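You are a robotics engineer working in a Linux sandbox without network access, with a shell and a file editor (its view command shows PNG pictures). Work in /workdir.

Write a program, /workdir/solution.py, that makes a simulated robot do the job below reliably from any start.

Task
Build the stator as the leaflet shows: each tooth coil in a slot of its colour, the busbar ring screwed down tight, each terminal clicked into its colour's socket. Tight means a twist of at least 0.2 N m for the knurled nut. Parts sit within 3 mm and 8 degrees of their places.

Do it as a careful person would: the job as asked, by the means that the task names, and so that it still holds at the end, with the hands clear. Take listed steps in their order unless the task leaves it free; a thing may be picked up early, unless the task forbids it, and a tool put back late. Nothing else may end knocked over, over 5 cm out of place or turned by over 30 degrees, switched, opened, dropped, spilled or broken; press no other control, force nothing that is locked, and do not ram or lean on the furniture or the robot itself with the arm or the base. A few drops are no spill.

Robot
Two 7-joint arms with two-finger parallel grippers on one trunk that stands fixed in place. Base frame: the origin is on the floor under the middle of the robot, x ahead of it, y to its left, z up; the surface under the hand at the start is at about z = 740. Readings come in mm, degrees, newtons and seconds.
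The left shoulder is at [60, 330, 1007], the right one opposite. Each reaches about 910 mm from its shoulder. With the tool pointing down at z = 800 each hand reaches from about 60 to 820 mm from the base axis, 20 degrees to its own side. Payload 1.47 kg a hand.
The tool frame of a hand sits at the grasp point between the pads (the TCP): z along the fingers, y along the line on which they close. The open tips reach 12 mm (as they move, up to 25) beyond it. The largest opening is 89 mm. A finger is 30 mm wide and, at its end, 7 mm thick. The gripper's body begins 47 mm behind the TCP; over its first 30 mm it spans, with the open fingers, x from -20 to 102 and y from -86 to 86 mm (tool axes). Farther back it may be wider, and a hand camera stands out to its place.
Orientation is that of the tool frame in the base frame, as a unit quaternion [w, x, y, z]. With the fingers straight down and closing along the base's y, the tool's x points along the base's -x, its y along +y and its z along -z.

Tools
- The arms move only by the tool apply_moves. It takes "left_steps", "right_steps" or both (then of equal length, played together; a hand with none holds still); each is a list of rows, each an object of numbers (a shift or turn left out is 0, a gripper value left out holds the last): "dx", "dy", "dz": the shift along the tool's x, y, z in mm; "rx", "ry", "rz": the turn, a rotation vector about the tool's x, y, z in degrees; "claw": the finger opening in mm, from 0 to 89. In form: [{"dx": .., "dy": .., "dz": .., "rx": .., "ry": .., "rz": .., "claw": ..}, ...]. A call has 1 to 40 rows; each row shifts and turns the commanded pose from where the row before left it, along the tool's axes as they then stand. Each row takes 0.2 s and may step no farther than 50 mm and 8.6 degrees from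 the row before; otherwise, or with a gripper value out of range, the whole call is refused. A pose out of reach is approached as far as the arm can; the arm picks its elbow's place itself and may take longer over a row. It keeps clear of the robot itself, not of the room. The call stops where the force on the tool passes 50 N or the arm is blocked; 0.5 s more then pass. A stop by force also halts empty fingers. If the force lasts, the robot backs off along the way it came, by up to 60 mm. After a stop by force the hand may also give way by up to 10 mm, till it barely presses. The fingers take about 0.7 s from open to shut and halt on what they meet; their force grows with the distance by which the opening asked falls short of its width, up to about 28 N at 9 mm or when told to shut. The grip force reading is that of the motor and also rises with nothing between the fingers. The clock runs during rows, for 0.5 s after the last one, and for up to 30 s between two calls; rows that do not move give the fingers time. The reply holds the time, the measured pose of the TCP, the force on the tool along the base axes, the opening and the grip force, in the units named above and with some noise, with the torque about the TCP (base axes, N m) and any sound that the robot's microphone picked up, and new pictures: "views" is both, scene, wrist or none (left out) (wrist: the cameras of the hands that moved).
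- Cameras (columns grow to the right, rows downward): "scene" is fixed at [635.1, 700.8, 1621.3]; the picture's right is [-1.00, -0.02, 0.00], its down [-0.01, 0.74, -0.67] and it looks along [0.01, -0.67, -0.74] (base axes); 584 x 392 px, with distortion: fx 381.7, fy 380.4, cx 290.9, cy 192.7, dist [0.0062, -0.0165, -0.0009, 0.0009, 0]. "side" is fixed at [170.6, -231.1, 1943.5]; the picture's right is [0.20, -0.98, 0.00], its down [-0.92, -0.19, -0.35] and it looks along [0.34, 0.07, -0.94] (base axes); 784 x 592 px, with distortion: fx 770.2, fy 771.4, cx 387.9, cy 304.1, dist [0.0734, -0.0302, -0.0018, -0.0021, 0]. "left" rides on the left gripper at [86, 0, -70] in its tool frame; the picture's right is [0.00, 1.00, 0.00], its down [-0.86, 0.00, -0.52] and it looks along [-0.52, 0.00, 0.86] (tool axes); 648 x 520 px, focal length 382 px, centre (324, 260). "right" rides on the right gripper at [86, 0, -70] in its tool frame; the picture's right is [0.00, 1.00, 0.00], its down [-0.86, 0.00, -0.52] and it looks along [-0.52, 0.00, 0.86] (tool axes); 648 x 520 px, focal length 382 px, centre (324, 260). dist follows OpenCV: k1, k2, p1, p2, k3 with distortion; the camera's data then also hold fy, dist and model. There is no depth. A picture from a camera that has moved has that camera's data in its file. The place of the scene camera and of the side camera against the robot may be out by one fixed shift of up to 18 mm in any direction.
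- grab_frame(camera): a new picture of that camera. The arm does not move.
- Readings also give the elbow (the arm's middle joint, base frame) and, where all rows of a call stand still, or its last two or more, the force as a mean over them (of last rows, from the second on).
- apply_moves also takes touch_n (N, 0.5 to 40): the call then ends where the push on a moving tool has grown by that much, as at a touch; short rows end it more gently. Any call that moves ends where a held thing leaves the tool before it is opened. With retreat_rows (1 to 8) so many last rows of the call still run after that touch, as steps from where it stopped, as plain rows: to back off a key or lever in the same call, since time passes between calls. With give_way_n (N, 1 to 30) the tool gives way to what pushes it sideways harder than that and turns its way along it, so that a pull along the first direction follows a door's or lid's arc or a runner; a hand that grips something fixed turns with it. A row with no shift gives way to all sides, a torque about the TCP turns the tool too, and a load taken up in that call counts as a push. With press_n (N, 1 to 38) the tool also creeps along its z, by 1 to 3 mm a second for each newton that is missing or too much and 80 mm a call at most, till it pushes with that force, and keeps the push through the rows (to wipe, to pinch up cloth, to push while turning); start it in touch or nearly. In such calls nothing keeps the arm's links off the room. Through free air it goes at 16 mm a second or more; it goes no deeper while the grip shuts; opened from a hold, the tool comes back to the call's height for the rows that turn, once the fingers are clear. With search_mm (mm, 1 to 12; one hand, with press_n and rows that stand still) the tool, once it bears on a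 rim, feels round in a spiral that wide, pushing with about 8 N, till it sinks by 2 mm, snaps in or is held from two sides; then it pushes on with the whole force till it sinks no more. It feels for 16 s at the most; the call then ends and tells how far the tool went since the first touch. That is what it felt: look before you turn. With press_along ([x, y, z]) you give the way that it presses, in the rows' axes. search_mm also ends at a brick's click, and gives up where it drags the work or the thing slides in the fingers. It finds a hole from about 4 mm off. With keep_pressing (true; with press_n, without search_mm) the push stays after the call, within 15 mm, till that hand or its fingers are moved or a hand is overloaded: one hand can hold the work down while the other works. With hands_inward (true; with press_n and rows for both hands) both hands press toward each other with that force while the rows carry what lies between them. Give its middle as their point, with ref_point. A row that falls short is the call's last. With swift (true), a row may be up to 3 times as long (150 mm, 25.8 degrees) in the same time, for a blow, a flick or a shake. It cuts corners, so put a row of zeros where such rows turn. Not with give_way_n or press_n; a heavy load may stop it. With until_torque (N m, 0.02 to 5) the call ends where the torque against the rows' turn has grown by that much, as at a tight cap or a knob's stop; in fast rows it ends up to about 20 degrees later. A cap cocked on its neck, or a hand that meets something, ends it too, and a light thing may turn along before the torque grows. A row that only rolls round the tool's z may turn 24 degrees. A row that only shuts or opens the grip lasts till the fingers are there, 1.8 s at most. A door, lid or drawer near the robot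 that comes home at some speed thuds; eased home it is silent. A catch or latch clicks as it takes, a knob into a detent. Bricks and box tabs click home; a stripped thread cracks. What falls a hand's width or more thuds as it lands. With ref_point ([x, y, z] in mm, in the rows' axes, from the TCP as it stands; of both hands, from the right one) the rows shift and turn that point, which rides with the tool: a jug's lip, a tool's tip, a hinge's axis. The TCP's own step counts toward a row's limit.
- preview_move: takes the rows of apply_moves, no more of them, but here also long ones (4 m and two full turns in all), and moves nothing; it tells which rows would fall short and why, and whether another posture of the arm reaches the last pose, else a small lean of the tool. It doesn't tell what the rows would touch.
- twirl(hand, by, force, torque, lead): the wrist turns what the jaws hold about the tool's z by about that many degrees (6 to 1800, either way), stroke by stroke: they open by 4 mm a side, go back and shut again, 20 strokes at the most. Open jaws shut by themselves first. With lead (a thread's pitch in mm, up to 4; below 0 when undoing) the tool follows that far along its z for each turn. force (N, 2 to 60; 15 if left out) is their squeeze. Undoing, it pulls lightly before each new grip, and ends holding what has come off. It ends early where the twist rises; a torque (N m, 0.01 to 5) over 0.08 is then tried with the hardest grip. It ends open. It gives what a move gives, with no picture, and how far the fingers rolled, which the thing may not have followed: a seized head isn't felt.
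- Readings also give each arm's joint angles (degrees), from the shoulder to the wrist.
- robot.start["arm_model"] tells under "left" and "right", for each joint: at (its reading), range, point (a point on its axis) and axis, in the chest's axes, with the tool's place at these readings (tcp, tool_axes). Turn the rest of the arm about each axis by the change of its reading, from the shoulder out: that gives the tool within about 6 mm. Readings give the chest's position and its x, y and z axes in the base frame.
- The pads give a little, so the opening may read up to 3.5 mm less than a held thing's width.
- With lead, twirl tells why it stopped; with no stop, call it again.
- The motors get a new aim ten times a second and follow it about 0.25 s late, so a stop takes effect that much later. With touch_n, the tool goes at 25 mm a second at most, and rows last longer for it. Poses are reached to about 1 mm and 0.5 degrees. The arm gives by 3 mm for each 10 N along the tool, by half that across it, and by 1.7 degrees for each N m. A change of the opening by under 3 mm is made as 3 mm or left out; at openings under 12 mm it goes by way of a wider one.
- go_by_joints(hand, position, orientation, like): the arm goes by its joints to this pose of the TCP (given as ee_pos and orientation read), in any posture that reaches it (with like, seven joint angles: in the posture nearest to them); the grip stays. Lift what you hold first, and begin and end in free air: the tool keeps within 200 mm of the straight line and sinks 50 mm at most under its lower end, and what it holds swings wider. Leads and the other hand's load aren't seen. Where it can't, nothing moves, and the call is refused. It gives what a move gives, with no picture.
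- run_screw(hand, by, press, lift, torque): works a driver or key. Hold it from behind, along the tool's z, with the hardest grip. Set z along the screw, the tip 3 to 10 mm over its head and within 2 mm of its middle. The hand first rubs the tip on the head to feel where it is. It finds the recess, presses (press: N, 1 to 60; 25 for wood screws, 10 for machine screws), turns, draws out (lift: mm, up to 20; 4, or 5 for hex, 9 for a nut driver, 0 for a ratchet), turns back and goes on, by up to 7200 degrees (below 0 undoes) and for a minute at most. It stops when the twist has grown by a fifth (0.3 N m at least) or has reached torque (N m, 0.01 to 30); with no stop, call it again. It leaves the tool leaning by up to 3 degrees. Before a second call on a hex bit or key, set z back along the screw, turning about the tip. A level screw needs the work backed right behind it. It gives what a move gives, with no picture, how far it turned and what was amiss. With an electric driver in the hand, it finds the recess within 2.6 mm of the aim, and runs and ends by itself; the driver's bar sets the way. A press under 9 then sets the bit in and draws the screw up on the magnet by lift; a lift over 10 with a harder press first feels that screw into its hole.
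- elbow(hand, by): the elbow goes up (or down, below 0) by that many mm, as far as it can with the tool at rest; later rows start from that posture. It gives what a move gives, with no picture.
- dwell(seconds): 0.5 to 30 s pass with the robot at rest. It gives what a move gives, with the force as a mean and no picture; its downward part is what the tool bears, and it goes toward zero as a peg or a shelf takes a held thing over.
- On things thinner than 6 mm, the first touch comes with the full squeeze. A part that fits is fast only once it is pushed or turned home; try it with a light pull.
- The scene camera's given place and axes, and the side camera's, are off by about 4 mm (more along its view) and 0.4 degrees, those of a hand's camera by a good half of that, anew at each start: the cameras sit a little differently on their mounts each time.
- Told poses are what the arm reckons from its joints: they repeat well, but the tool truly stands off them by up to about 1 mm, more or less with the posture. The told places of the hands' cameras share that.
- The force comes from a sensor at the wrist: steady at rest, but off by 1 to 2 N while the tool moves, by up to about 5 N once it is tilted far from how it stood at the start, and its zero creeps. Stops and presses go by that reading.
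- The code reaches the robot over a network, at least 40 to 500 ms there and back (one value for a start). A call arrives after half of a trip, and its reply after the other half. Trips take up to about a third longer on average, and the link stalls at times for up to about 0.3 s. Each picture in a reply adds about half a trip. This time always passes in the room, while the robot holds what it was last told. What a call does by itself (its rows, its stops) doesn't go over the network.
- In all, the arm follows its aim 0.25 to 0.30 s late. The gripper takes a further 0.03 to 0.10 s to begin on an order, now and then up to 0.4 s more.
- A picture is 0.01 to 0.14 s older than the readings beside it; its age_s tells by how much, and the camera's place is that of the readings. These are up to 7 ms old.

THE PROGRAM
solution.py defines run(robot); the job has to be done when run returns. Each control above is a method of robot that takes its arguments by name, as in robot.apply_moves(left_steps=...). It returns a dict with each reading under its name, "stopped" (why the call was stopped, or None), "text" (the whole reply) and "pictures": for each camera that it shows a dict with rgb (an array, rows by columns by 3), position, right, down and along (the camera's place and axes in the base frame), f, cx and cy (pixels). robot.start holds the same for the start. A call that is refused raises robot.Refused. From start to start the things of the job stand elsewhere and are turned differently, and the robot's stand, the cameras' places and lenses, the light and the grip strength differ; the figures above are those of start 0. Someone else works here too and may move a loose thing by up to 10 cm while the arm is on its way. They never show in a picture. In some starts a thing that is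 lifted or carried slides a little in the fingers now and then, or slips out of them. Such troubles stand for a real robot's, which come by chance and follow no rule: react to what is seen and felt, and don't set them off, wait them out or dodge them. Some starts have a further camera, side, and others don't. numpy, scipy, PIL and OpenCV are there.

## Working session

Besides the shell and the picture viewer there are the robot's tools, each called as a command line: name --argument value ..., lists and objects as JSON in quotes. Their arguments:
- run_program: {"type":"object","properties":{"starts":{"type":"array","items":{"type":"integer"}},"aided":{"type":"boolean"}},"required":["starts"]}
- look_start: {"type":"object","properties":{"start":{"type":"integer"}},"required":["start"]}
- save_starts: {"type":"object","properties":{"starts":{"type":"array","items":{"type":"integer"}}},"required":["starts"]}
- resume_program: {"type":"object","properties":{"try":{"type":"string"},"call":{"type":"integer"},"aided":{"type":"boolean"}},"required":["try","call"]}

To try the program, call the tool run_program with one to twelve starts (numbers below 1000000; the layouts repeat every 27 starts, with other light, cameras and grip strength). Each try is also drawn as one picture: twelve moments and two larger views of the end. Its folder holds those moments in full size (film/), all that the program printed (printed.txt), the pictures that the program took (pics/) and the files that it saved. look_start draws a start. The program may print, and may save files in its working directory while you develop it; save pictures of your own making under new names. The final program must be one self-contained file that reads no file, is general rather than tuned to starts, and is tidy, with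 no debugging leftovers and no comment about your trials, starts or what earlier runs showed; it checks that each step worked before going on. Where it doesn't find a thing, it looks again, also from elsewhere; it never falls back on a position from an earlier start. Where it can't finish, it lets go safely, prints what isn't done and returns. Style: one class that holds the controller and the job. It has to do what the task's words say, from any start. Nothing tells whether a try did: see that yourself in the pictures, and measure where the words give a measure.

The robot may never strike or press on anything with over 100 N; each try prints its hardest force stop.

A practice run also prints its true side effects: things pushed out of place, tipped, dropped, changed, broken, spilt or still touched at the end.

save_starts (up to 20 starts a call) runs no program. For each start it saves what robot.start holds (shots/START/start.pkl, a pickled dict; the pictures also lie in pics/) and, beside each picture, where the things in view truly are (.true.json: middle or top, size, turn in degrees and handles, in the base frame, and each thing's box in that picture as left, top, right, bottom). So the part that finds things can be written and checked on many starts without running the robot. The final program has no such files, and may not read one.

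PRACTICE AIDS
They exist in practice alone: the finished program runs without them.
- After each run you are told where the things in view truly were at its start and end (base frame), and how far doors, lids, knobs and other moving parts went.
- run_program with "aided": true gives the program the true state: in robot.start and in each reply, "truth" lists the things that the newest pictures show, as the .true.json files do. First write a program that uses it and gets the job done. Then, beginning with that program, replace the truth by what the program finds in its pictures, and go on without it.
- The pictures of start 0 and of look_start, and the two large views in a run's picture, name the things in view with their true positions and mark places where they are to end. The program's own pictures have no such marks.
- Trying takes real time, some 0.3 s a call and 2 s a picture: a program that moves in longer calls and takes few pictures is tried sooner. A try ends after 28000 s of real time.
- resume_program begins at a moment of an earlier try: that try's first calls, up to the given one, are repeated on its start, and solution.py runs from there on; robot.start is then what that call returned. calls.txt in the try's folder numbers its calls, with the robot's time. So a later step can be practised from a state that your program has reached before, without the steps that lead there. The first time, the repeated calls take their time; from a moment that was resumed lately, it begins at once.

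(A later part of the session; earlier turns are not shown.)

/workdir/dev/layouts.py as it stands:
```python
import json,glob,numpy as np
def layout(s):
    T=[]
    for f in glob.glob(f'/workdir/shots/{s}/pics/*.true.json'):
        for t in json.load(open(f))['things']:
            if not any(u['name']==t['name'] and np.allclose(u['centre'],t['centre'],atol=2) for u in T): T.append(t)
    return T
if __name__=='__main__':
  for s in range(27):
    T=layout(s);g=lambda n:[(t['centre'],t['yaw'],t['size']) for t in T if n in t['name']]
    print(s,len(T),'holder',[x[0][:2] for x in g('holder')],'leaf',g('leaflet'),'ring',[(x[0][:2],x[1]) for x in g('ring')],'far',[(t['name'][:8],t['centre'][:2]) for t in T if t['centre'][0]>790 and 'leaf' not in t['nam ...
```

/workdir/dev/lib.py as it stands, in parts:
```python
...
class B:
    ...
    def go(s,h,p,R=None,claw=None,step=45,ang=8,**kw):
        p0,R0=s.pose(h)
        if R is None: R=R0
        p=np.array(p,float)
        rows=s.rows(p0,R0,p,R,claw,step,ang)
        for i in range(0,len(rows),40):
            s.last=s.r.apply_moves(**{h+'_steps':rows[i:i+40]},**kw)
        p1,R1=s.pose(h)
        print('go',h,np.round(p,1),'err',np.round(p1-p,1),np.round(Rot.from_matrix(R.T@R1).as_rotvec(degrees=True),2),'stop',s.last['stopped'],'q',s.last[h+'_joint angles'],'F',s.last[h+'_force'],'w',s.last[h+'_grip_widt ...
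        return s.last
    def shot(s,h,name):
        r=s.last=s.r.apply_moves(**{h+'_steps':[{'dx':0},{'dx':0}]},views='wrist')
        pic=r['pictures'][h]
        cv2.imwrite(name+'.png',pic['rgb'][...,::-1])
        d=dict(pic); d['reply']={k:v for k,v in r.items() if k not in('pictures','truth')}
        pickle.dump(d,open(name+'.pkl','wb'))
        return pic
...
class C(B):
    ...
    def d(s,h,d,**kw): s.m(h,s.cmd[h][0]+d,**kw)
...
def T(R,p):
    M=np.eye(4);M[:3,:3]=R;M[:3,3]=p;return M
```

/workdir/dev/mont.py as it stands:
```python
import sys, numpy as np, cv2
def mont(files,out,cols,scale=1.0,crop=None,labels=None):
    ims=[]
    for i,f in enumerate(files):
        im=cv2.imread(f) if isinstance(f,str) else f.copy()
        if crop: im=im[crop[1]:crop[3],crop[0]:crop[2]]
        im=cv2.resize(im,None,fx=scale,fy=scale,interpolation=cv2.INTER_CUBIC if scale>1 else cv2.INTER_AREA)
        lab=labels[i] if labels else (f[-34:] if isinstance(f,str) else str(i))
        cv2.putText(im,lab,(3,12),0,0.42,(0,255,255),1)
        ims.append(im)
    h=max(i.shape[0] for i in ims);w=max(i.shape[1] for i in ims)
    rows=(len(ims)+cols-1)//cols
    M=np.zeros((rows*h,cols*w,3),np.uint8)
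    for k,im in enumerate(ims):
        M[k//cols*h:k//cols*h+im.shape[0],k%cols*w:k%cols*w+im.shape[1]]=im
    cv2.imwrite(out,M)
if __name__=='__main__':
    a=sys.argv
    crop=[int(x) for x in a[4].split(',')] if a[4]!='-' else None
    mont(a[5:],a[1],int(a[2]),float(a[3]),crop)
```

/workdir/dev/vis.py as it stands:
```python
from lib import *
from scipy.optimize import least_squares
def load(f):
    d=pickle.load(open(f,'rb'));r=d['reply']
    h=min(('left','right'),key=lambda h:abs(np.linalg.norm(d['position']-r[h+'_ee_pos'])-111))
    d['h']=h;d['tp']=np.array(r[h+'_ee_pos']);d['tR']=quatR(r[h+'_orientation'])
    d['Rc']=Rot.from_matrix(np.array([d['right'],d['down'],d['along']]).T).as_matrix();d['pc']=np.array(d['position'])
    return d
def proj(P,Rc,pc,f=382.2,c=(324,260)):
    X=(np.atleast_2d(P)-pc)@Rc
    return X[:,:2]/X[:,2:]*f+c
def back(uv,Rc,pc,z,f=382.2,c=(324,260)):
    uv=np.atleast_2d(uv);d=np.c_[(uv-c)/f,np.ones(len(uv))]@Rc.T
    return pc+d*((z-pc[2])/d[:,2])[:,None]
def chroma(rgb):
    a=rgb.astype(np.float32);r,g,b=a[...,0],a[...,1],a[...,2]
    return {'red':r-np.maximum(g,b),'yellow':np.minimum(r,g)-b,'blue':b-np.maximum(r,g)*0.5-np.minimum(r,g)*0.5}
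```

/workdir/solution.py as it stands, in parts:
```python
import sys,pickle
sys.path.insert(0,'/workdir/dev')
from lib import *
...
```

View /workdir/tmp/m.png

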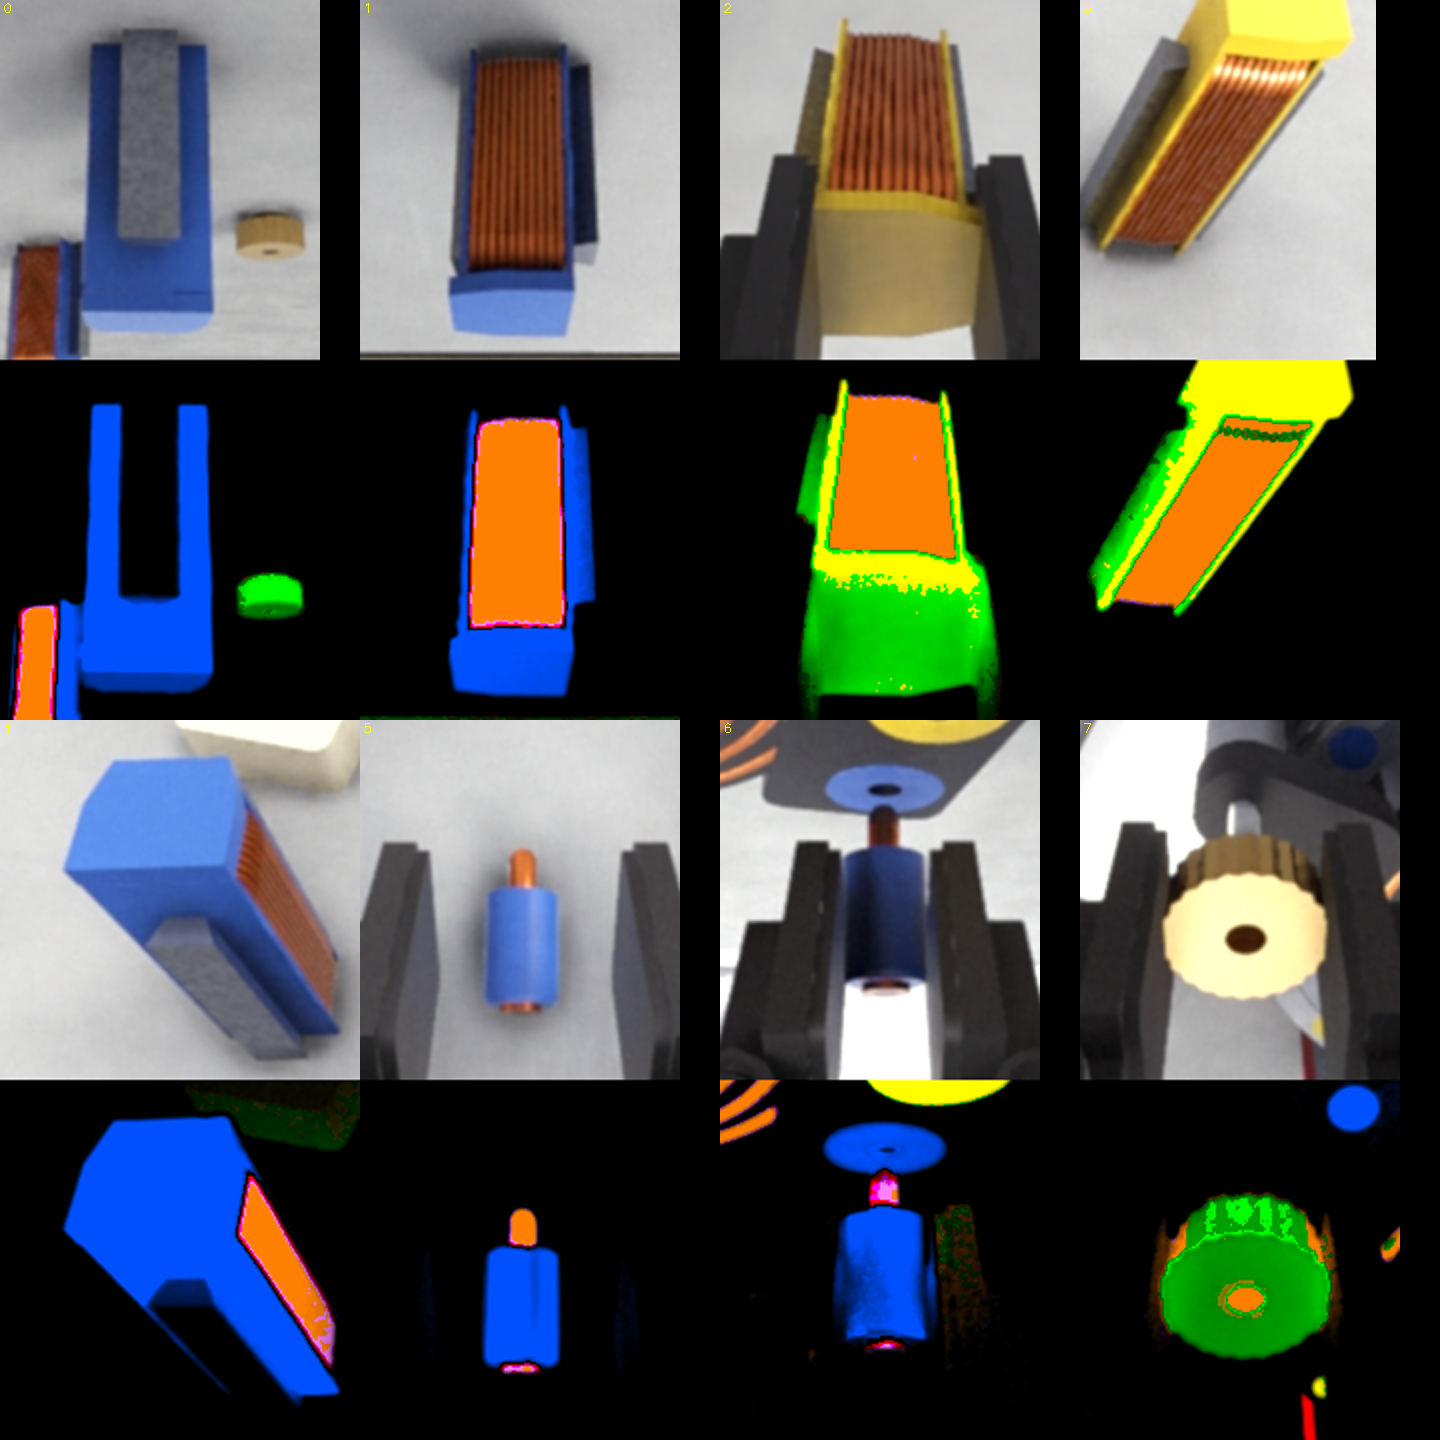

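```bash
mkdir -p /workdir/src; cd /workdir; cat > src/00_head.py <<'E'
"""Builds the stator: nine tooth coils, the busbar ring with its two nuts, three terminals.

Lengths are in mm and angles in degrees; a pose is a 4 x 4 matrix in the robot's base frame.
The parts are found in the pictures of the two hand cameras by drawing their known shapes over
the coloured areas. A part goes to its place in one grip where an arm can do that, and by way of
a free spot on the table where none can.
"""
import itertools
from functools import cmp_to_key
from types import SimpleNamespace as Record

import cv2
import numpy as np
from scipy.optimize import least_squares
from scipy.spatial.transform import Rotation


def shift(x=0.0, y=0.0, z=0.0):
    pose = np.eye(4)
    pose[:3, 3] = x, y, z
    return pose


def turn(x=0.0, y=0.0, z=0.0):
    """The turn by this rotation vector."""
    pose = np.eye(4)
    pose[:3, :3] = cv2.Rodrigues(np.radians([x, y, z], dtype=float))[0]
    return pose


def tool(point, yaw, pitch=0.0):
    """A hand pose: fingers down, the camera on the side of yaw, the tips swung that way by pitch."""
    return shift(*point) @ turn(z=yaw) @ turn(x=180) @ turn(y=pitch)


def apply(pose, points):
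    return np.asarray(points, float) @ pose[:3, :3].T + pose[:3, 3]


def heading(vector):
    return np.degrees(np.arctan2(vector[1], vector[0]))


def angle_between(first, second):
    return np.degrees(Rotation.from_matrix(first[:3, :3].T @ second[:3, :3]).magnitude())


def circle(radius, x=0.0, y=0.0, corners=24):
    angles = np.arange(corners) * 2 * np.pi / corners
    return np.c_[x + radius * np.cos(angles), y + radius * np.sin(angles)]


def prism(outline, bottom, top, layer=None):
    """A convex piece of a shape; layer is the index of its tint, None where it has no colour."""
    corners = np.array([(x, y, z) for z in (bottom, top) for x, y in outline], float)
    ink = tuple(255 * (layer == index) for index in range(3))
    return Record(corners=corners, low=corners.min(0), high=corners.max(0), ink=ink)


def wedge(*edges):
    """An outline that is symmetric about the x axis, from pairs of x and half width."""
    return [(x, side * half) for x, half in edges for side in (1, -1)]


HANDS = ("left", "right")
COLOURS = ("red", "yellow", "blue")
# Hue from, hue to, usual saturation.
TINTS = {"red": (-25, 10, 0.6), "yellow": (32, 70, 0.6), "blue": (195, 250, 0.55),
         "copper": (10, 31, 0.6), "brass": (27, 65, 0.38)}

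# The parts in their own frames. A coil's x points to its dovetail, the ring's y to its sockets,
# a terminal's z to its pin. The rests are the ways in which a part lies still on the table.
SOCKET_SPACING, SOCKET_OFFSET, RING_HEIGHT = 32.0, 72.0, 12.0
COIL_HEIGHT, NUT_HEIGHT, TERMINAL_BODY, TERMINAL_LENGTH = 62.0, 14.0, 23.5, 33.5
SHAPES = {
    "coil": Record(
        middle=(0, 0, 31), radius=19, reach=36,
        pieces=[prism(wedge((-12, 10), (-2, 13), (12, 13)), 58, COIL_HEIGHT, 0),
                prism(wedge((-12, 9.5), (-9.7, 9.5)), 0, 48),
                prism(wedge((-9.7, 10.5), (-8.4, 10.5)), 0, 58, 0),
                prism(wedge((-8.4, 9.5), (-2, 11.5), (10.5, 11.5)), 1, 57, 1),
                prism(wedge((10.5, 13), (12, 13)), 0, 58, 0),
                prism(wedge((12, 3.7), (17.8, 5.8)), 0, 48)],
        rests=[np.eye(4), shift(z=13) @ turn(x=90), shift(z=13) @ turn(x=-90),
               shift(z=12) @ turn(y=-90), shift(z=17.8) @ turn(y=90)]),
    "ring": Record(
        middle=(0, 20, 6), radius=112, reach=112,
        pieces=[piece for index in range(3) for x in [(index - 1) * SOCKET_SPACING] for piece in (
            prism(circle(11.25, x, SOCKET_OFFSET), RING_HEIGHT - 0.1, RING_HEIGHT, index),
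            prism(circle(3, x, SOCKET_OFFSET), RING_HEIGHT, RING_HEIGHT + 0.1))],
        rests=[np.eye(4)]),
    "nut": Record(
        middle=(0, 0, 7), radius=13, reach=15,
        pieces=[prism(circle(12.8), 0, NUT_HEIGHT, 0)],
        rests=[np.eye(4), shift(z=12.8) @ turn(y=90)]),
    "terminal": Record(
        middle=(0, 0, 16), radius=18, reach=18,
        pieces=[prism(circle(3.5), 0, 1.3, 1), prism(circle(7.5), 1.3, TERMINAL_BODY, 0),
                prism(circle(2.7), TERMINAL_BODY, TERMINAL_LENGTH - 0.5, 1)],
        rests=[shift(z=7.5) @ turn(y=90), np.eye(4)]),
}

# The housing, whose frame lies on the table under the middle of its bore.
DOT_RADIUS, RIM_TOP = 70.3, 62.3
DOTS = np.c_[circle(DOT_RADIUS, corners=9), np.full(9, RIM_TOP)]
SLOT_RADIUS, BORE_FLOOR = 43.0, 14.0
STUDS, POST_TOP, STUD_TOP = ((0.0, 90.0), (0.0, -100.0)), 76.0, 104.0
RING_SEAT = shift(z=POST_TOP) @ turn(z=-90)
RING_TOP = POST_TOP + RING_HEIGHT


class StatorBuilder:
    """The controller of both arms, and the job."""

E
cat > src/30_see.py <<'E'
    # ------------------------------------------------------------------ pictures

    def view_from(self, hand, reply):
        """The hand camera's picture in a reply, with how strongly each pixel has each tint."""
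        picture = reply["pictures"][hand]
        rgb = cv2.GaussianBlur(picture["rgb"].astype(np.float32), (0, 0), 0.7)
        sample = rgb[::4, ::4].reshape(-1, 3)
        bright = sample.max(1)
        grey = sample[(bright > 60) & (bright < 240) & (np.ptp(sample, axis=1) < 0.25 * bright)]
        if len(grey) > 500:
            rgb /= np.median(grey / grey.mean(1, keepdims=True), 0)
        hue = (cv2.cvtColor(rgb, cv2.COLOR_RGB2HSV)[..., 0] + 60) % 360 - 60
        saturation = np.ptp(rgb, axis=2) / (rgb.max(2) + 8)
        tints = {name: np.clip(np.minimum(hue - low, high - hue) / 4 + 0.5, 0, 1)
                 * np.clip(2 * saturation / usual - 0.5, 0, 1)
                 for name, (low, high, usual) in TINTS.items()}
        told = shift(*reply[hand + "_ee_pos"])
        told[:3, :3] = Rotation.from_matrix(
            np.array([picture["right"], picture["down"], picture["along"]]).T).as_matrix()
        view = Record(hand=hand, rgb=rgb, hue=hue, tints=tints, told=told, focal=picture["f"],
                      centre=np.array([picture["cx"], picture["cy"]]) - 0.5,
                      pose=told @ self.arms[hand].lens)
        view.tool = told @ self.arms[hand].unmount
        view.clear = self.clear_area(view, reply[hand + "_grip_width"])
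        return view

    def clear_area(self, view, opening):
        """The part of a picture that is off its border and not hidden by the fingers."""
        clear = np.zeros(view.hue.shape, np.uint8)
        clear[2:-2, 2:-2] = 1
        tip = self.fingertip(opening)
        for side in (1, -1):
            corners = [(x, side * (opening / 2 + y), z) for x in (-16, 16)
                       for y, z in ((-1, tip + 1), (9, tip + 1), (15, tip - 8), (-1, -30), (50, -30))]
            outline = self.project(view, apply(view.tool, corners))
            cv2.fillConvexPoly(clear, cv2.convexHull(outline.astype(np.int32)), 0)
        return clear.astype(bool)

    @staticmethod
    def project(view, points, pose=None):
        pose = view.pose if pose is None else pose
        local = (points - pose[:3, 3]) @ pose[:3, :3]
        return local[..., :2] / np.maximum(local[..., 2:], 1) * view.focal + view.centre

    @staticmethod
    def unproject(view, pixels, height):
        """Where the rays through these pixels meet the level plane at this height."""
        pixels = np.atleast_2d(pixels)
        rays = np.c_[(pixels - view.centre) / view.focal, np.ones(len(pixels))] @ view.pose[:3, :3].T
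        eye = view.pose[:3, 3]
        return eye + rays * ((height - eye[2]) / np.minimum(rays[:, 2], -0.05))[:, None]

    def in_sight(self, view, points):
        columns, rows = np.round(self.project(view, points)).astype(int).T
        height, width = view.clear.shape
        return view.clear[np.clip(rows, 0, height - 1), np.clip(columns, 0, width - 1)]

    @staticmethod
    def blobs(view, mask, least=12):
        """The connected areas of a mask that are wholly in sight."""
        count, labels, stats, centres = cv2.connectedComponentsWithStats(mask.astype(np.uint8))
        cut = set(np.unique(labels[~view.clear]))
        return [Record(labels=labels, label=label, box=stats[label, :4], area=stats[label, 4],
                       pixel=centres[label])
                for label in range(1, count) if stats[label, 4] >= least and label not in cut]

    def spots(self, view, height, diameter):
        """Round coloured marks of this size, taken to lie level at this height."""
        found = []
        for colour in COLOURS:
            for blob in self.blobs(view, view.tints[colour] > 0.5):
                point, right, below = self.unproject(view, blob.pixel + [(0, 0), (1, 0), (0, 1)], height)
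                size = np.sqrt(blob.area * np.linalg.norm(np.cross(right - point, below - point)) * 4 / np.pi)
                if 0.75 < size / diameter < 1.35:
                    found.append(Record(colour=colour, pixel=blob.pixel, point=point))
        return found

    # ------------------------------------------------------------------ fitting shapes to pictures

    @staticmethod
    def tints_of(part):
        return {"ring": COLOURS, "nut": ("brass",)}.get(part.kind, (part.colour, "copper"))

    @staticmethod
    def middle(part):
        return apply(part.pose, SHAPES[part.kind].middle)

    @staticmethod
    def corners(part):
        return apply(part.pose, np.vstack([piece.corners for piece in SHAPES[part.kind].pieces]))

    def draw(self, view, kind, pose, box, fine=3):
        """The tints that a part at this pose would show within a box of the picture."""
        eye = apply(np.linalg.inv(pose), view.pose[:3, 3])

        def far_first(first, second):
            for axis in (2, 0):
                if first.high[axis] <= second.low[axis]:
                    return -1 if eye[axis] > second.low[axis] else 1
                if second.high[axis] <= first.low[axis]:
                    return 1 if eye[axis] > first.low[axis] else -1
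            return 0

        left, top, width, height = box
        canvas = np.zeros((height * fine, width * fine, 3), np.uint8)
        for piece in sorted(SHAPES[kind].pieces, key=cmp_to_key(far_first)):
            pixels = (self.project(view, apply(pose, piece.corners)) - (left, top) + 0.5) * fine - 0.5
            outline = cv2.convexHull(np.round(np.clip(pixels, -9999, 9999) * 16).astype(np.int32))
            cv2.fillConvexPoly(canvas, outline, piece.ink, cv2.LINE_8, 4)
        return cv2.resize(canvas, (width, height), interpolation=cv2.INTER_AREA).astype(np.float32) / 255

    def window(self, view, part, pixels, margin):
        """A box round these pixels, and the part's tints as the picture shows them there."""
        limit = np.array(view.hue.shape[::-1])
        left, top = np.clip(pixels.min(0) - margin, 0, limit - 2).astype(int)
        right, bottom = np.clip(pixels.max(0) + margin, (left + 2, top + 2), limit).astype(int)
        shown = np.zeros((bottom - top, right - left, 3), np.float32)
        for layer, name in enumerate(self.tints_of(part)):
            shown[..., layer] = view.tints[name][top:bottom, left:right]
        return (left, top, right - left, bottom - top), shown

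    @staticmethod
    def overlap(drawn, shown):
        return float(np.minimum(drawn, shown).sum() / (np.maximum(drawn, shown).sum() + 1e-6))

    def fit(self, view, part, box, shown, axes=np.eye(4), free=(0, 1, 5), blurs=(2.0, 1.0), stiffness=0.0):
        """Moves a part till its drawing matches the picture, and returns how well it then does.

        free picks from the three shifts and three turns along the given axes; stiffness draws the
        part toward the pose that it had.
        """
        frame = axes.copy()
        frame[:3, 3] = self.middle(part)
        local = np.linalg.inv(frame) @ part.pose
        pixel = np.linalg.norm(frame[:3, 3] - view.pose[:3, 3]) / view.focal
        lever = 0.7 * SHAPES[part.kind].radius

        def pose_at(values):
            change = np.zeros(6)
            change[list(free)] = values * pixel
            return frame @ shift(*change[:3]) @ turn(*np.degrees(change[3:] / lever)) @ local

        def drawn(values, blur):
            return cv2.GaussianBlur(self.draw(view, part.kind, pose_at(values), box), (0, 0), blur).ravel()

        values, unit = np.zeros(len(free)), np.eye(len(free))
        for blur in blurs:
            wanted = cv2.GaussianBlur(shown, (0, 0), blur).ravel()
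            for _ in range(5):
                slopes = np.array([drawn(values + step, blur) - drawn(values - step, blur)
                                   for step in unit * 0.5 * blur]) / blur
                pull = stiffness / blur
                step = np.linalg.solve(slopes @ slopes.T + (pull + 0.02) * unit,
                                       slopes @ (wanted - drawn(values, blur)) - pull * values)
                values += np.clip(step, -2 * blur, 2 * blur)
                if np.abs(step).max() < 0.1 * blur:
                    break
        part.pose = pose_at(values)
        return self.overlap(self.draw(view, part.kind, part.pose, box), shown)

    def guesses(self, view, blob, kind, colour, rests, level):
        """The part in each of these rests and turned every way, laid over a blob; the best first."""
        part = Record(kind=kind, colour=colour)
        left, top, width, height = blob.box
        box, shown = self.window(view, part, np.array([(left, top), (left + width, top + height)]),
                                 6 + max(width, height) // 4)
        own = blob.labels[box[1]:box[1] + box[3], box[0]:box[0] + box[2]] == blob.label
        shown *= cv2.dilate(own.astype(np.uint8), np.ones((5, 5)))[..., None]

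        def centre_of(layers):
            moments = cv2.moments(layers.sum(2))
            return np.array([moments["m10"], moments["m01"]]) / (moments["m00"] + 1e-6) + box[:2]

        found, pixel = [], centre_of(shown)
        for rest in rests:
            middle = apply(rest, SHAPES[kind].middle)
            point = self.unproject(view, pixel, level + middle[2])[0]
            for yaw in [0] if kind == "nut" and rest[2, 2] > 0.9 else range(0, 360, 30):
                pose = shift(*point) @ turn(z=yaw) @ shift(*-middle) @ rest
                drawn = self.draw(view, kind, pose, box, 2)
                if not 0.5 < drawn.sum() / (shown.sum() + 1e-6) < 2:
                    continue
                pose = shift(*(point - self.unproject(view, centre_of(drawn), point[2])[0])) @ pose
                found.append(Record(kind=kind, colour=colour, pose=pose, box=box, shown=shown,
                                    score=self.overlap(self.draw(view, kind, pose, box, 2), shown)))
        return sorted(found, key=lambda guess: -guess.score)

    def explain(self, view, blob, kinds, level):
        """The part that a blob shows, or None. Unusual rests are tried where the usual ones fail."""
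        best = None
        for rests, handicap in ((slice(0, 1), 0.0), (slice(1, None), 0.04)):
            for kind, colour in kinds:
                for guess in self.guesses(view, blob, kind, colour, SHAPES[kind].rests[rests], level)[:3]:
                    if guess.score < (best.score - 0.15 if best else 0.45):
                        break
                    free = (0, 1) if kind == "nut" and guess.pose[2, 2] > 0.9 else (0, 1, 5)
                    score = self.fit(view, guess, guess.box, guess.shown, free=free) - handicap
                    if score > (best.score if best else 0.6):
                        best = Record(kind=kind, colour=colour, pose=guess.pose, score=score)
            if best and best.score > 0.8:
                break
        return best

    def find_ring(self, view):
        discs = self.spots(view, self.table + RING_HEIGHT, 21.7)
        for red, yellow, blue in itertools.product(*([d for d in discs if d.colour == c] for c in COLOURS)):
            span = blue.point - red.point
            if (abs(np.linalg.norm(span) - 2 * SOCKET_SPACING) < 5
                    and np.linalg.norm(red.point + span / 2 - yellow.point) < 4):
                pose = shift(*yellow.point) @ turn(z=heading(span)) @ shift(0, -SOCKET_OFFSET, -RING_HEIGHT)
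                ring = Record(kind="ring", colour=None, pose=pose)
                ring.score = self.fit(view, ring, *self.window(view, ring, self.project(view, self.corners(ring)), 6))
                return ring
        return None

    def find_parts(self, view, near=None, within=np.inf):
        """The loose parts that a picture shows, or those of them that lie near a point."""
        ring = self.find_ring(view)
        found = [ring] if ring else []
        for colour in COLOURS:
            tint = view.tints["brass" if colour == "yellow" else colour]
            mask = cv2.morphologyEx(tint + view.tints["copper"], cv2.MORPH_CLOSE, np.ones((3, 3))) > 0.5
            core = cv2.erode((tint > 0.5).astype(np.uint8), np.ones((3, 3))) > 0
            for blob in self.blobs(view, mask, 60):
                own = core & (blob.labels == blob.label)
                point = self.unproject(view, blob.pixel, self.table + 15)[0]
                if (own.sum() < max(15, 0.06 * blob.area) or not self.on_table(point)
                        or near is not None and np.linalg.norm((point - near)[:2]) > within
                        or ring and self.gaps(self.outline(ring), point)[0].min() < 0):
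                    continue
                kinds = [("coil", colour), ("terminal", colour)]
                if colour == "yellow":
                    hue = np.median(view.hue[own])
                    kinds = kinds * int(hue > 41) + [("nut", None)] * int(hue < 47)
                part = self.explain(view, blob, kinds, self.table)
                if part and self.on_table(self.middle(part)):
                    found.append(part)
        for part in found:
            part.range = np.linalg.norm(self.middle(part) - view.pose[:3, 3])
        return found

E
cat > dev/t_see.py <<'E'
import sys,pickle,time;sys.path.insert(0,'/workdir/dev')
src=open('/workdir/src/00_head.py').read()+open('/workdir/src/30_see.py').read()
exec(src)
from layouts import layout
from lib import Rq
class S(StatorBuilder):
    def __init__(s,v):
        s.table=740.
        M=np.eye(4);M[:3,:3]=np.array([[0,1,0],[-0.8562,0,-0.5167],[-0.5167,0,0.8562]]).T
        s.arms={h:Record(unmount=np.linalg.inv(M),lens=shift(*(M[:3,:3].T@[85.6,0,-69.8]))) for h in HANDS}
    def fingertip(s,w): return 12+np.sqrt(55**2-(w/2-8.93)**2)-42.04
    def on_table(s,p): return p[0]<910 and abs(p[1])<680
    def outline(s,r): return r
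    def gaps(s,r,p): return np.array([[np.linalg.norm((p-apply(r.pose,[0,30,0]))[:2])-75]])
def reply(v): return {'pictures':{v['h']:v},v['h']+'_ee_pos':v['tcp'][:3,3],v['h']+'_grip_width':v['w']}
def truthpose(p):
    if p.kind=='coil': return apply(p.pose,[2.9,0,31]),heading(p.pose[:3,0])
    if p.kind=='ring': return apply(p.pose,[5,13.4,6]),heading(p.pose[:3,0])
    if p.kind=='nut': return apply(p.pose,[0,0,7]),0
    return apply(p.pose,[0,0,16.75]),heading(p.pose[:3,2])
if __name__=='__main__':
  for st in map(int,sys.argv[1:]):
    V=pickle.load(open(f'/workdir/runs/010_start{st}/views.pkl','rb'));s=S(V[0]);T=layout(st);seen={};t0=time.time()
    for i,v in enumerate(V):
        view=s.view_from(v['h'],reply(v))
        for p in s.find_parts(view):
            c,y=truthpose(p)
            k=min(range(len(T)),key=lambda k:np.linalg.norm(c[:2]-T[k]['centre'][:2]));t=T[k];d=np.linalg.norm(c[:2]-t['centre'][:2])
            ok=d<12 and p.kind in t['name'] and (p.colour or '') in t['name'] and abs(c[2]-t['centre'][2])<3
            dy=0 if p.kind=='nut' else (y-t['yaw']+180)%360-180
            if ok: seen.setdefault(k,[]).append((round(p.score,2),round(d,1),round(dy)))
            else: print(st,i,'FALSE',p.kind,p.colour,np.round(c),round(p.score,2),t['name'],round(d))
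    A=np.array([x for l in seen.values() for x in l])
    print(st,'n',len(A),'score',np.percentile(A[:,0],[0,10,50]),'d',np.percentile(A[:,1],[50,90,100]).round(1),'bad yaw',[(T[k]['name'][:8],x) for k in seen for x in seen[k] if abs(x[2])>8],'missed',[(t['name'],t['centre']) for k,t in enumerate(T) if k not in seen and 'holder' not in t['name']],round(time.time()-t0,1))
E
python3 dev/t_see.py 1 2 3 4 7 8 12 13 19 21 22 25 2>&1 | sed 's/np.float64//g' | cut -c1-400
```

```text
1 n 42 score [0.75  0.771 0.84 ] d [5.8 6.7 8.3] bad yaw [('blue too', (0.82, (8.3), 94)), ('blue too', (0.78, (6.4), 11)), ('blue too', (0.75, (0.9), -24))] missed [] 2.0
2 7 FALSE terminal blue [ 635. -323.  748.] 0.61 busbar ring 59
2 n 43 score [0.75 0.79 0.86] d [3.5 5.2 5.7] bad yaw [('blue too', (0.84, (5.2), -93)), ('blue too', (0.79, (1.1), 84))] missed [] 2.1
3 n 38 score [0.74  0.757 0.85 ] d [3.2 4.2 4.9] bad yaw [('blue too', (0.8, (4.2), 88)), ('yellow t', (0.78, (2.8), 174)), ('blue too', (0.74, (1.5), -22))] missed [] 2.1
4 5 FALSE terminal blue [ 666. -304.  748.] 0.63 busbar ring 65
4 6 FALSE terminal blue [ 666. -312.  748.] 0.62 busbar ring 70
4 n 35 score [0.71 0.76 0.84] d [3.7 6.8 8.5] bad yaw [('blue too', (0.73, (3.8), 9)), ('blue too', (0.88, (4.9), -90)), ('red toot', (0.8, (3.2), 14)), ('yellow t', (0.82, (6.9), -89)), ('red toot', (0.85, (0.6), 92)), ('blue too', (0.76, (2.7), -18))] missed [] 2.2
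7 n 44 score [0.67  0.753 0.825] d [4.1 6.2 9.7] bad yaw [('yellow t', (0.77, (5.5), -10)), ('blue too', (0.75, (1.8), -23)), ('blue ter', (0.76, (9.7), -178)), ('yellow t', (0.8, (5.2), -97)), ('blue too', (0.76, (4.0), 84)), ('blue too', (0.81, (3.3), 95)), ('yellow t', (0.83, (3.4), 177)), ('blue too', (0.76, (4.3), 11))] missed [] 2.2
8 5 FALSE terminal yellow [ 677. -381.  748.] 0.64 busbar ring 57
8 5 FALSE terminal blue [ 663. -352.  748.] 0.64 busbar ring 66
8 6 FALSE terminal yellow [ 680. -384.  748.] 0.66 busbar ring 56
8 6 FALSE terminal blue [ 662. -361.  748.] 0.65 busbar ring 67
8 n 36 score [0.71  0.785 0.86 ] d [2.1 3.4 4.1] bad yaw [('red toot', (0.85, (3.1), -94)), ('yellow t', (0.84, (3.8), -93)), ('blue too', (0.77, (2.2), 11)), ('red toot', (0.79, (3.6), 89))] missed [] 2.0
12 3 FALSE terminal red [ 632. -159.  748.] 0.68 busbar ring 67
12 3 FALSE terminal yellow [ 633. -129.  748.] 0.65 busbar ring 58
12 5 FALSE terminal red [ 626. -154.  748.] 0.68 busbar ring 71
12 5 FALSE terminal yellow [ 628. -122.  748.] 0.68 busbar ring 63
12 n 43 score [0.68  0.752 0.84 ] d [3.4 6.4 7.9] bad yaw [('red toot', (0.79, (6.3), -87)), ('yellow t', (0.88, (7.9), -90)), ('blue too', (0.76, (4.1), -10)), ('blue too', (0.87, (6.1), -88)), ('red toot', (0.83, (4.5), -9)), ('blue too', (0.74, (2.5), -80)), ('yellow t', (0.72, (5.4), -175)), ('yellow t', (0.88, (3.6), -93)), ('red toot', (0.75, (1.5), -19)), ('blue too', (0.79, (4.0), 9))] mis
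13 n 36 score [0.69  0.72  0.805] d [3.  4.5 9.7] bad yaw [('red toot', (0.75, (5.7), 89)), ('red toot', (0.81, (3.1), 10)), ('yellow t', (0.77, (0.4), -88)), ('blue too', (0.78, (3.0), 83)), ('blue too', (0.79, (4.5), 97)), ('blue ter', (0.78, (9.7), -179)), ('blue too', (0.7, (2.1), 78)), ('blue too', (0.81, (2.6), 84)), ('blue too', (0.69, (3.9), -47)), ('red toot', (0.8, (4.1), 9)), ('red toot
19 n 38 score [0.68  0.74  0.835] d [3.6 4.9 6.7] bad yaw [('red toot', (0.74, (4.1), -14)), ('blue too', (0.82, (4.2), 94)), ('red toot', (0.86, (4.1), -91)), ('blue too', (0.72, (0.8), -84)), ('blue too', (0.77, (0.9), 10))] missed [] 2.2
21 3 FALSE terminal blue [ 773. -224.  748.] 0.68 busbar ring 65
21 n 40 score [0.68  0.768 0.855] d [2.1 4.1 5.8] bad yaw [('yellow t', (0.82, (3.7), -91)), ('blue too', (0.87, (2.9), 92)), ('yellow t', (0.77, (5.8), 171))] missed [] 1.9
22 n 41 score [0.67 0.72 0.84] d [3.9 5.3 7.6] bad yaw [('red toot', (0.82, (5.6), -88)), ('yellow t', (0.87, (6.4), -90)), ('yellow t', (0.8, (7.6), 176)), ('blue too', (0.81, (6.4), 94)), ('yellow t', (0.8, (2.4), 88)), ('blue too', (0.73, (3.4), -9))] missed [] 2.2
25 n 41 score [0.7  0.74 0.83] d [1.9 3.5 4.4] bad yaw [('blue too', (0.72, (2.8), 82)), ('blue too', (0.82, (2.7), 9)), ('blue too', (0.82, (2.6), -84)), ('blue too', (0.71, (2.3), 73)), ('blue too', (0.88, (4.4), 91))] missed [] 2.0
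```

```bash
cd /workdir; cat > tmp/b.py <<'E'
import sys;sys.path.insert(0,'dev')
from t_see import *
from mont import mont
import glob
s=S(None);T=layout(0);ims=[];lab=[]
for f in sorted(glob.glob('runs/004_start0/coil*.pkl'))+['runs/005_start0/pre.pkl','runs/007_start0/tpre.pkl']:
    d=pickle.load(open(f,'rb'));r=d['reply'];h=min(HANDS,key=lambda h:abs(np.linalg.norm(d['position']-r[h+'_ee_pos'])-111))
    r['pictures']={h:d};view=s.view_from(h,r);t0=time.time()
    for p in s.find_parts(view):
        if p.range>270: continue
        c,y=truthpose(p);t=min(T,key=lambda t:np.linalg.norm(c[:2]-t['centre'][:2]))
        print(f[-9:],h,p.kind,p.colour,round(p.range),round(p.score,2),np.round(c-t['centre'],1),round((y-t['yaw']+180)%360-180,1))
        box,shown=s.window(view,p,s.project(view,s.corners(p)),8);dr=s.draw(view,p.kind,p.pose,box)
        im=view.rgb[box[1]:box[1]+box[3],box[0]:box[0]+box[2],::-1].clip(0,255).astype(np.uint8)
        e=(dr-shown);e=np.dstack([128+127*e[...,0],128+127*e[...,0]*.5+127*e[...,1]*.5,128+127*e[...,1]]).astype(np.uint8)
        if p.kind=='coil' or 'tpre' in f: ims.append(np.hstack([im,e])[:170,:230]);lab.append(f[-9:-4])
mont(ims[:20],'tmp/m.png',5,1.5,labels=lab)
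E
python3 tmp/b.py
```

```text
coil0.pkl left terminal yellow 211 0.88 [-5.3  3.3  0.5] 3.0
coil1.pkl left nut None 254 0.83 [-1.5 -0.5  0. ] 25.0
coil1.pkl left terminal yellow 247 0.89 [-3.5  4.9  0.5] 2.2
coil1.pkl left coil blue 166 0.78 [-6.3  4.7  0. ] -0.9
coil1.pkl left terminal blue 231 0.77 [-3.6  1.4  0.5] 1.3
coil2.pkl left coil blue 165 0.64 [2.9 5.5 0. ] 178.9
coil2.pkl left terminal blue 196 0.78 [-1.9  2.7  0.5] -0.3
coil3.pkl left nut None 251 0.83 [-0.4 -0.4  0. ] 25.0
coil3.pkl left terminal blue 193 0.81 [-1.1 -2.6  0.5] -2.3
coil3.pkl left coil blue 164 0.75 [ 0.2 -7.8  0. ] 0.3
coil4.pkl left terminal yellow 203 0.91 [1.6 2.3 0.5] -0.4
coil4.pkl left terminal blue 175 0.91 [ 1.4 -0.2  0.5] -0.3
coil4.pkl left coil blue 173 0.89 [ 2.3 -0.4  0. ] 0.1
coil5.pkl left nut None 242 0.91 [2.1 0.1 0. ] 25.0
coil5.pkl left nut None 250 0.91 [1.8 0.8 0. ] -174.0
coil5.pkl left terminal yellow 221 0.92 [1.8 2.  0.5] -0.2
coil5.pkl left terminal blue 218 0.91 [2.  0.3 0.5] -0.6
coil5.pkl left coil blue 181 0.97 [ 2.4 -0.1  0. ] -0.4
coil6.pkl left terminal yellow 232 0.92 [-2.8  1.6  0.5] -0.1
coil6.pkl left coil blue 187 0.96 [-2.7 -0.8  0. ] -0.4
coil6.pkl left terminal blue 245 0.88 [-2.6 -0.6  0.5] -1.2
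0/pre.pkl right coil yellow 210 0.89 [ 2.  -1.3  0. ] -0.7
0/pre.pkl right coil blue 214 0.82 [ 1.1 -1.6  0. ] -2.4
/tpre.pkl left nut None 204 0.91 [ 1.3 -3.4  0. ] -174.0
/tpre.pkl left terminal yellow 197 0.92 [ 1.5 -1.4  0.5] -0.4
/tpre.pkl left coil blue 179 0.86 [-0.8 -2.5  0. ] -1.3
/tpre.pkl left terminal blue 159 0.91 [ 1.8 -3.2  0.5] -0.6
```

View /workdir/tmp/m.png

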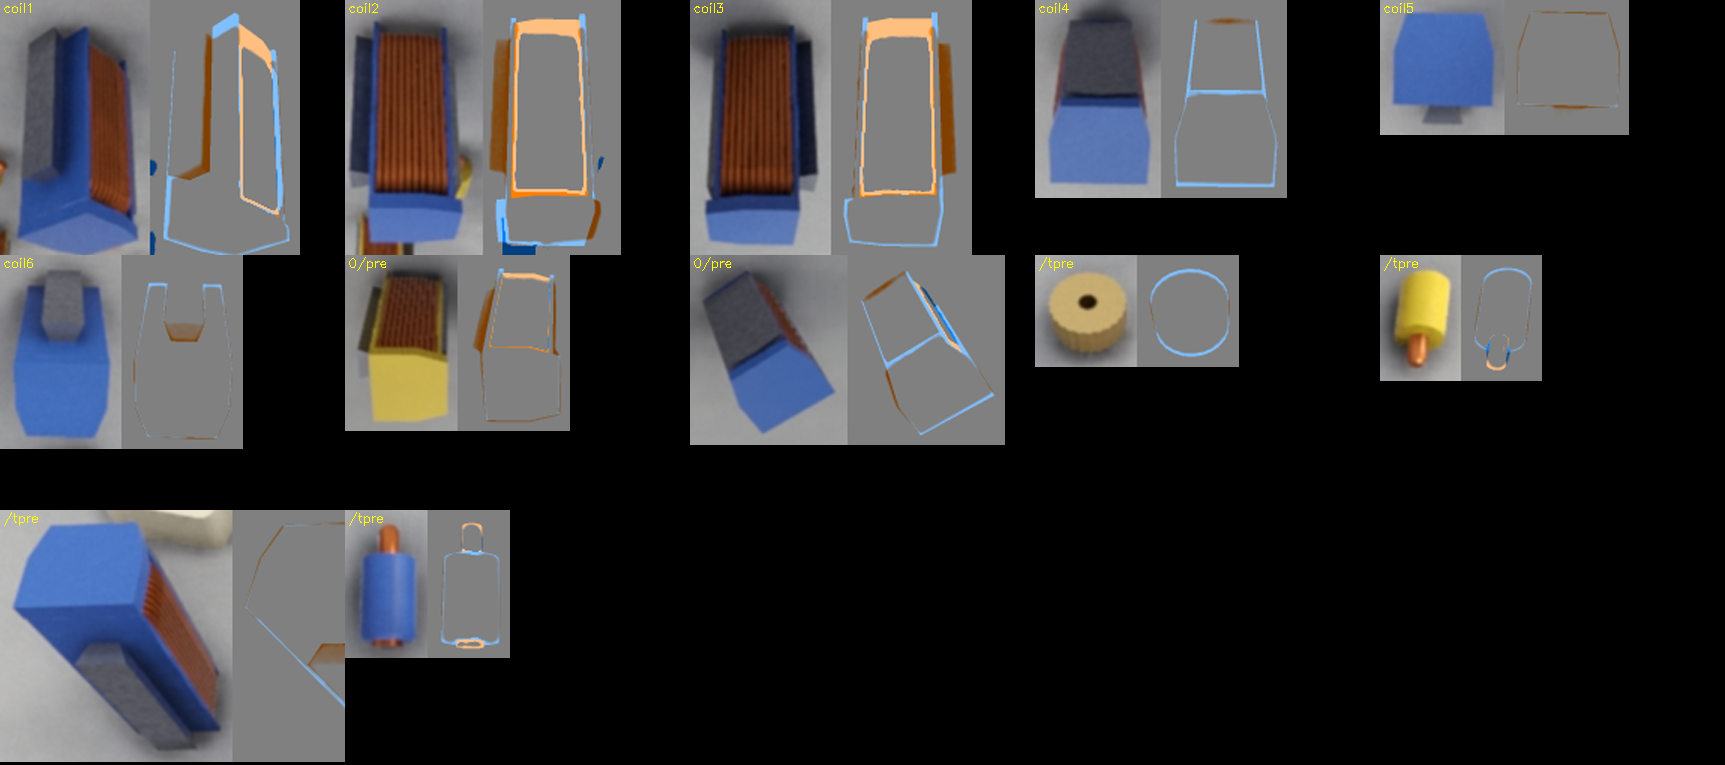

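```bash
cd /workdir; cat > tmp/b.py <<'E'
import sys;sys.path.insert(0,'dev')
from t_see import *
from mont import mont
# plate, lugs, leaflet geometry and paleness maps
ims=[];lab=[]
for st in (1,2,3,4,7,8,12,13,19,21,22,25):
    V=pickle.load(open(f'runs/010_start{st}/views.pkl','rb'));s=S(V[0]);row=[]
    for i in (3,):
        view=s.view_from(V[i]['h'],reply(V[i]))
        a=view.rgb;lv=np.median(a[view.clear].mean(1))
        br=a.mean(2)/lv;warm=(a[...,0]-a[...,2])/a.mean(2)
        f=np.clip((br-1)*255/.6,0,255);g=np.clip(warm*255/.15,0,255)
        ims.append(np.hstack([a[...,::-1].clip(0,255),np.dstack([f,f*0,g])]).astype(np.uint8)[:330]);lab.append(str(st))
mont(ims,'tmp/m.png',3,.45,labels=lab)
E
python3 tmp/b.py
```

```text
(no output)
```

View /workdir/tmp/m.png

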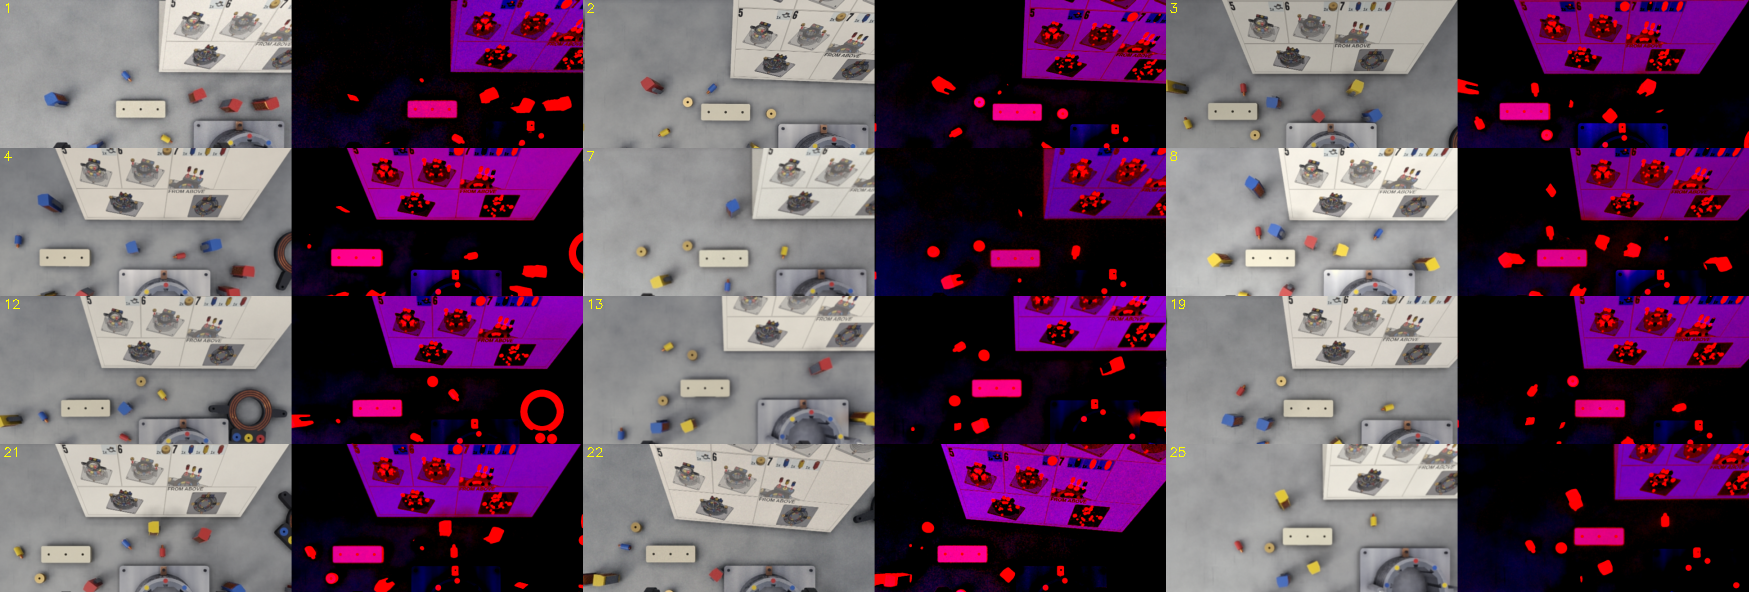

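```bash
cd /workdir; cat > tmp/b.py <<'E'
import sys;sys.path.insert(0,'dev')
from t_see import *
from mont import mont
for st in (1,3,8,13,22):
    V=pickle.load(open(f'runs/010_start{st}/views.pkl','rb'));s=S(V[0]);row=[]
    for i in (0,3,4,7):
        view=s.view_from(V[i]['h'],reply(V[i]))
        a=view.rgb;g=a.mean(2);warm=(a[...,0]-a[...,2])/(g+1)
        m=cv2.morphologyEx(((g>1.08*np.median(g[view.clear]))&(warm>.035)&(warm<.3)).astype(np.uint8),cv2.MORPH_OPEN,np.ones((5,5)))
        for c in cv2.findContours(m,cv2.RETR_EXTERNAL,cv2.CHAIN_APPROX_SIMPLE)[0]:
            if cv2.contourArea(c)<1500: continue
            if cv2.contourArea(c)<6000: print(st,i,'holder',np.round(np.hstack(cv2.minAreaRect(s.unproject(view,c[:,0],755)[:,:2].astype(np.float32)))));continue
            P=s.unproject(view,cv2.approxPolyDP(cv2.convexHull(c),3,True)[:,0],740)[:,:2];o=[]
            if abs(P[:,1]).min()>600: continue
            eye=view.pose[:3,3]
            for p,q in zip(P,np.roll(P,1,0)):
                if p[0]>q[0]:p,q=q,p
                if q[0]-p[0]>80 and abs(p[1]-eye[1])>150 and abs(p[1]-eye[1])<370:
                    H=eye[2]-740;o.append(round(np.degrees(np.arctan((q[0]-p[0])/(q[1]-p[1])*(p[1]-eye[1])/H-(p[0]-eye[0])/H))))
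            print(st,i,np.round(P).astype(int).tolist(),'lean',o)
from vis import load,proj
ims=[]
for n in(0,1):
    v=load(f'runs/004_start0/house{n}.pkl');g=np.mgrid[130:-130:-.4,140:-140:-.4];P=np.c_[580.5+g[0].ravel(),-100.2+g[1].ravel(),np.full(g[0].size,752)]
    uv=proj(P,v['Rc'],v['pc']).reshape(g[0].shape+(2,)).astype(np.float32);im=cv2.remap(v['rgb'][...,::-1],uv[...,0],uv[...,1],cv2.INTER_LINEAR)
    for k in range(0,700,50): cv2.line(im,(k,0),(k,8),(0,255,0));cv2.line(im,(0,k+25),(8,k+25),(0,255,0))
    ims.append(im)
mont(ims,'tmp/m.png',2,1)
E
python3 tmp/b.py
```

```text
1 0 holder [721. 164.  43. 128.   0.]
1 3 holder [720. 164.  43. 128.   0.]
1 3 [[1020, -245], [823, -246], [824, 115], [1016, 113]] lean []
1 4 [[1019, -232], [818, -303], [819, -50], [1020, -51]] lean []
1 7 holder [521.  -4.  41.  81.  90.]
1 7 holder [715. 160. 129.  43.  90.]
1 7 [[1017, -390], [819, -309], [818, 114], [1016, 249]] lean [30, 30]
3 0 holder [711. 360.  43. 128.   0.]
3 0 [[1009, 53], [815, 53], [815, 305], [1017, 235], [1017, 70]] lean []
3 3 holder [713. 358. 127.  43.  90.]
3 3 [[1014, -245], [815, -113], [817, 310], [1013, 391]] lean [31, 30]
3 7 [[1017, -86], [817, -108], [816, 246], [1018, 244]] lean []
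8 0 holder [717. 260.  43. 128.   0.]
8 0 [[1016, 54], [883, 53], [826, 86], [821, 133], [829, 187], [835, 193], [850, 188], [1017, 87], [1020, 68]] lean [31]
8 3 holder [717. 261. 128.  43.  90.]
8 3 [[1016, -245], [852, -245], [821, -214], [822, 181], [827, 210], [1017, 241]] lean []
8 4 [[1018, -54], [1018, -83], [817, -204], [816, -53]] lean [32]
8 7 [[1016, -240], [818, -211], [819, 211], [850, 243], [983, 242], [1011, 208]] lean []
13 0 holder [765. 213. 128.  44.  90.]
13 0 holder [937. 114. 104. 144.  90.]
13 0 holder [960. 151.  39.  98.  90.]
13 3 holder [765. 212.  44. 129.   0.]
13 3 [[1019, -248], [872, -248], [870, 163], [1019, 168]] lean []
13 4 holder [ 568. -129.  101.   72.   90.]
13 4 [[1018, -193], [872, -255], [871, -54], [1018, -54]] lean [32]
13 7 holder [766. 189.  85.  44.  90.]
13 7 [[1015, -293], [872, -258], [870, 164], [976, 242], [1015, 242]] lean [29]
22 0 holder [717. 307.  44. 130.   0.]
22 0 holder [935. 266.  51. 117.  85.]
22 0 [[1015, 56], [793, 54], [814, 296], [1015, 206]] lean [26]
22 3 holder [717. 306. 129.  43.  90.]
22 3 [[916, -243], [777, -124], [814, 300], [1018, 367], [1015, -175], [998, -243]] lean [27, 36]
22 7 [[1017, -108], [777, -115], [807, 246], [1018, 245]] lean []
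```

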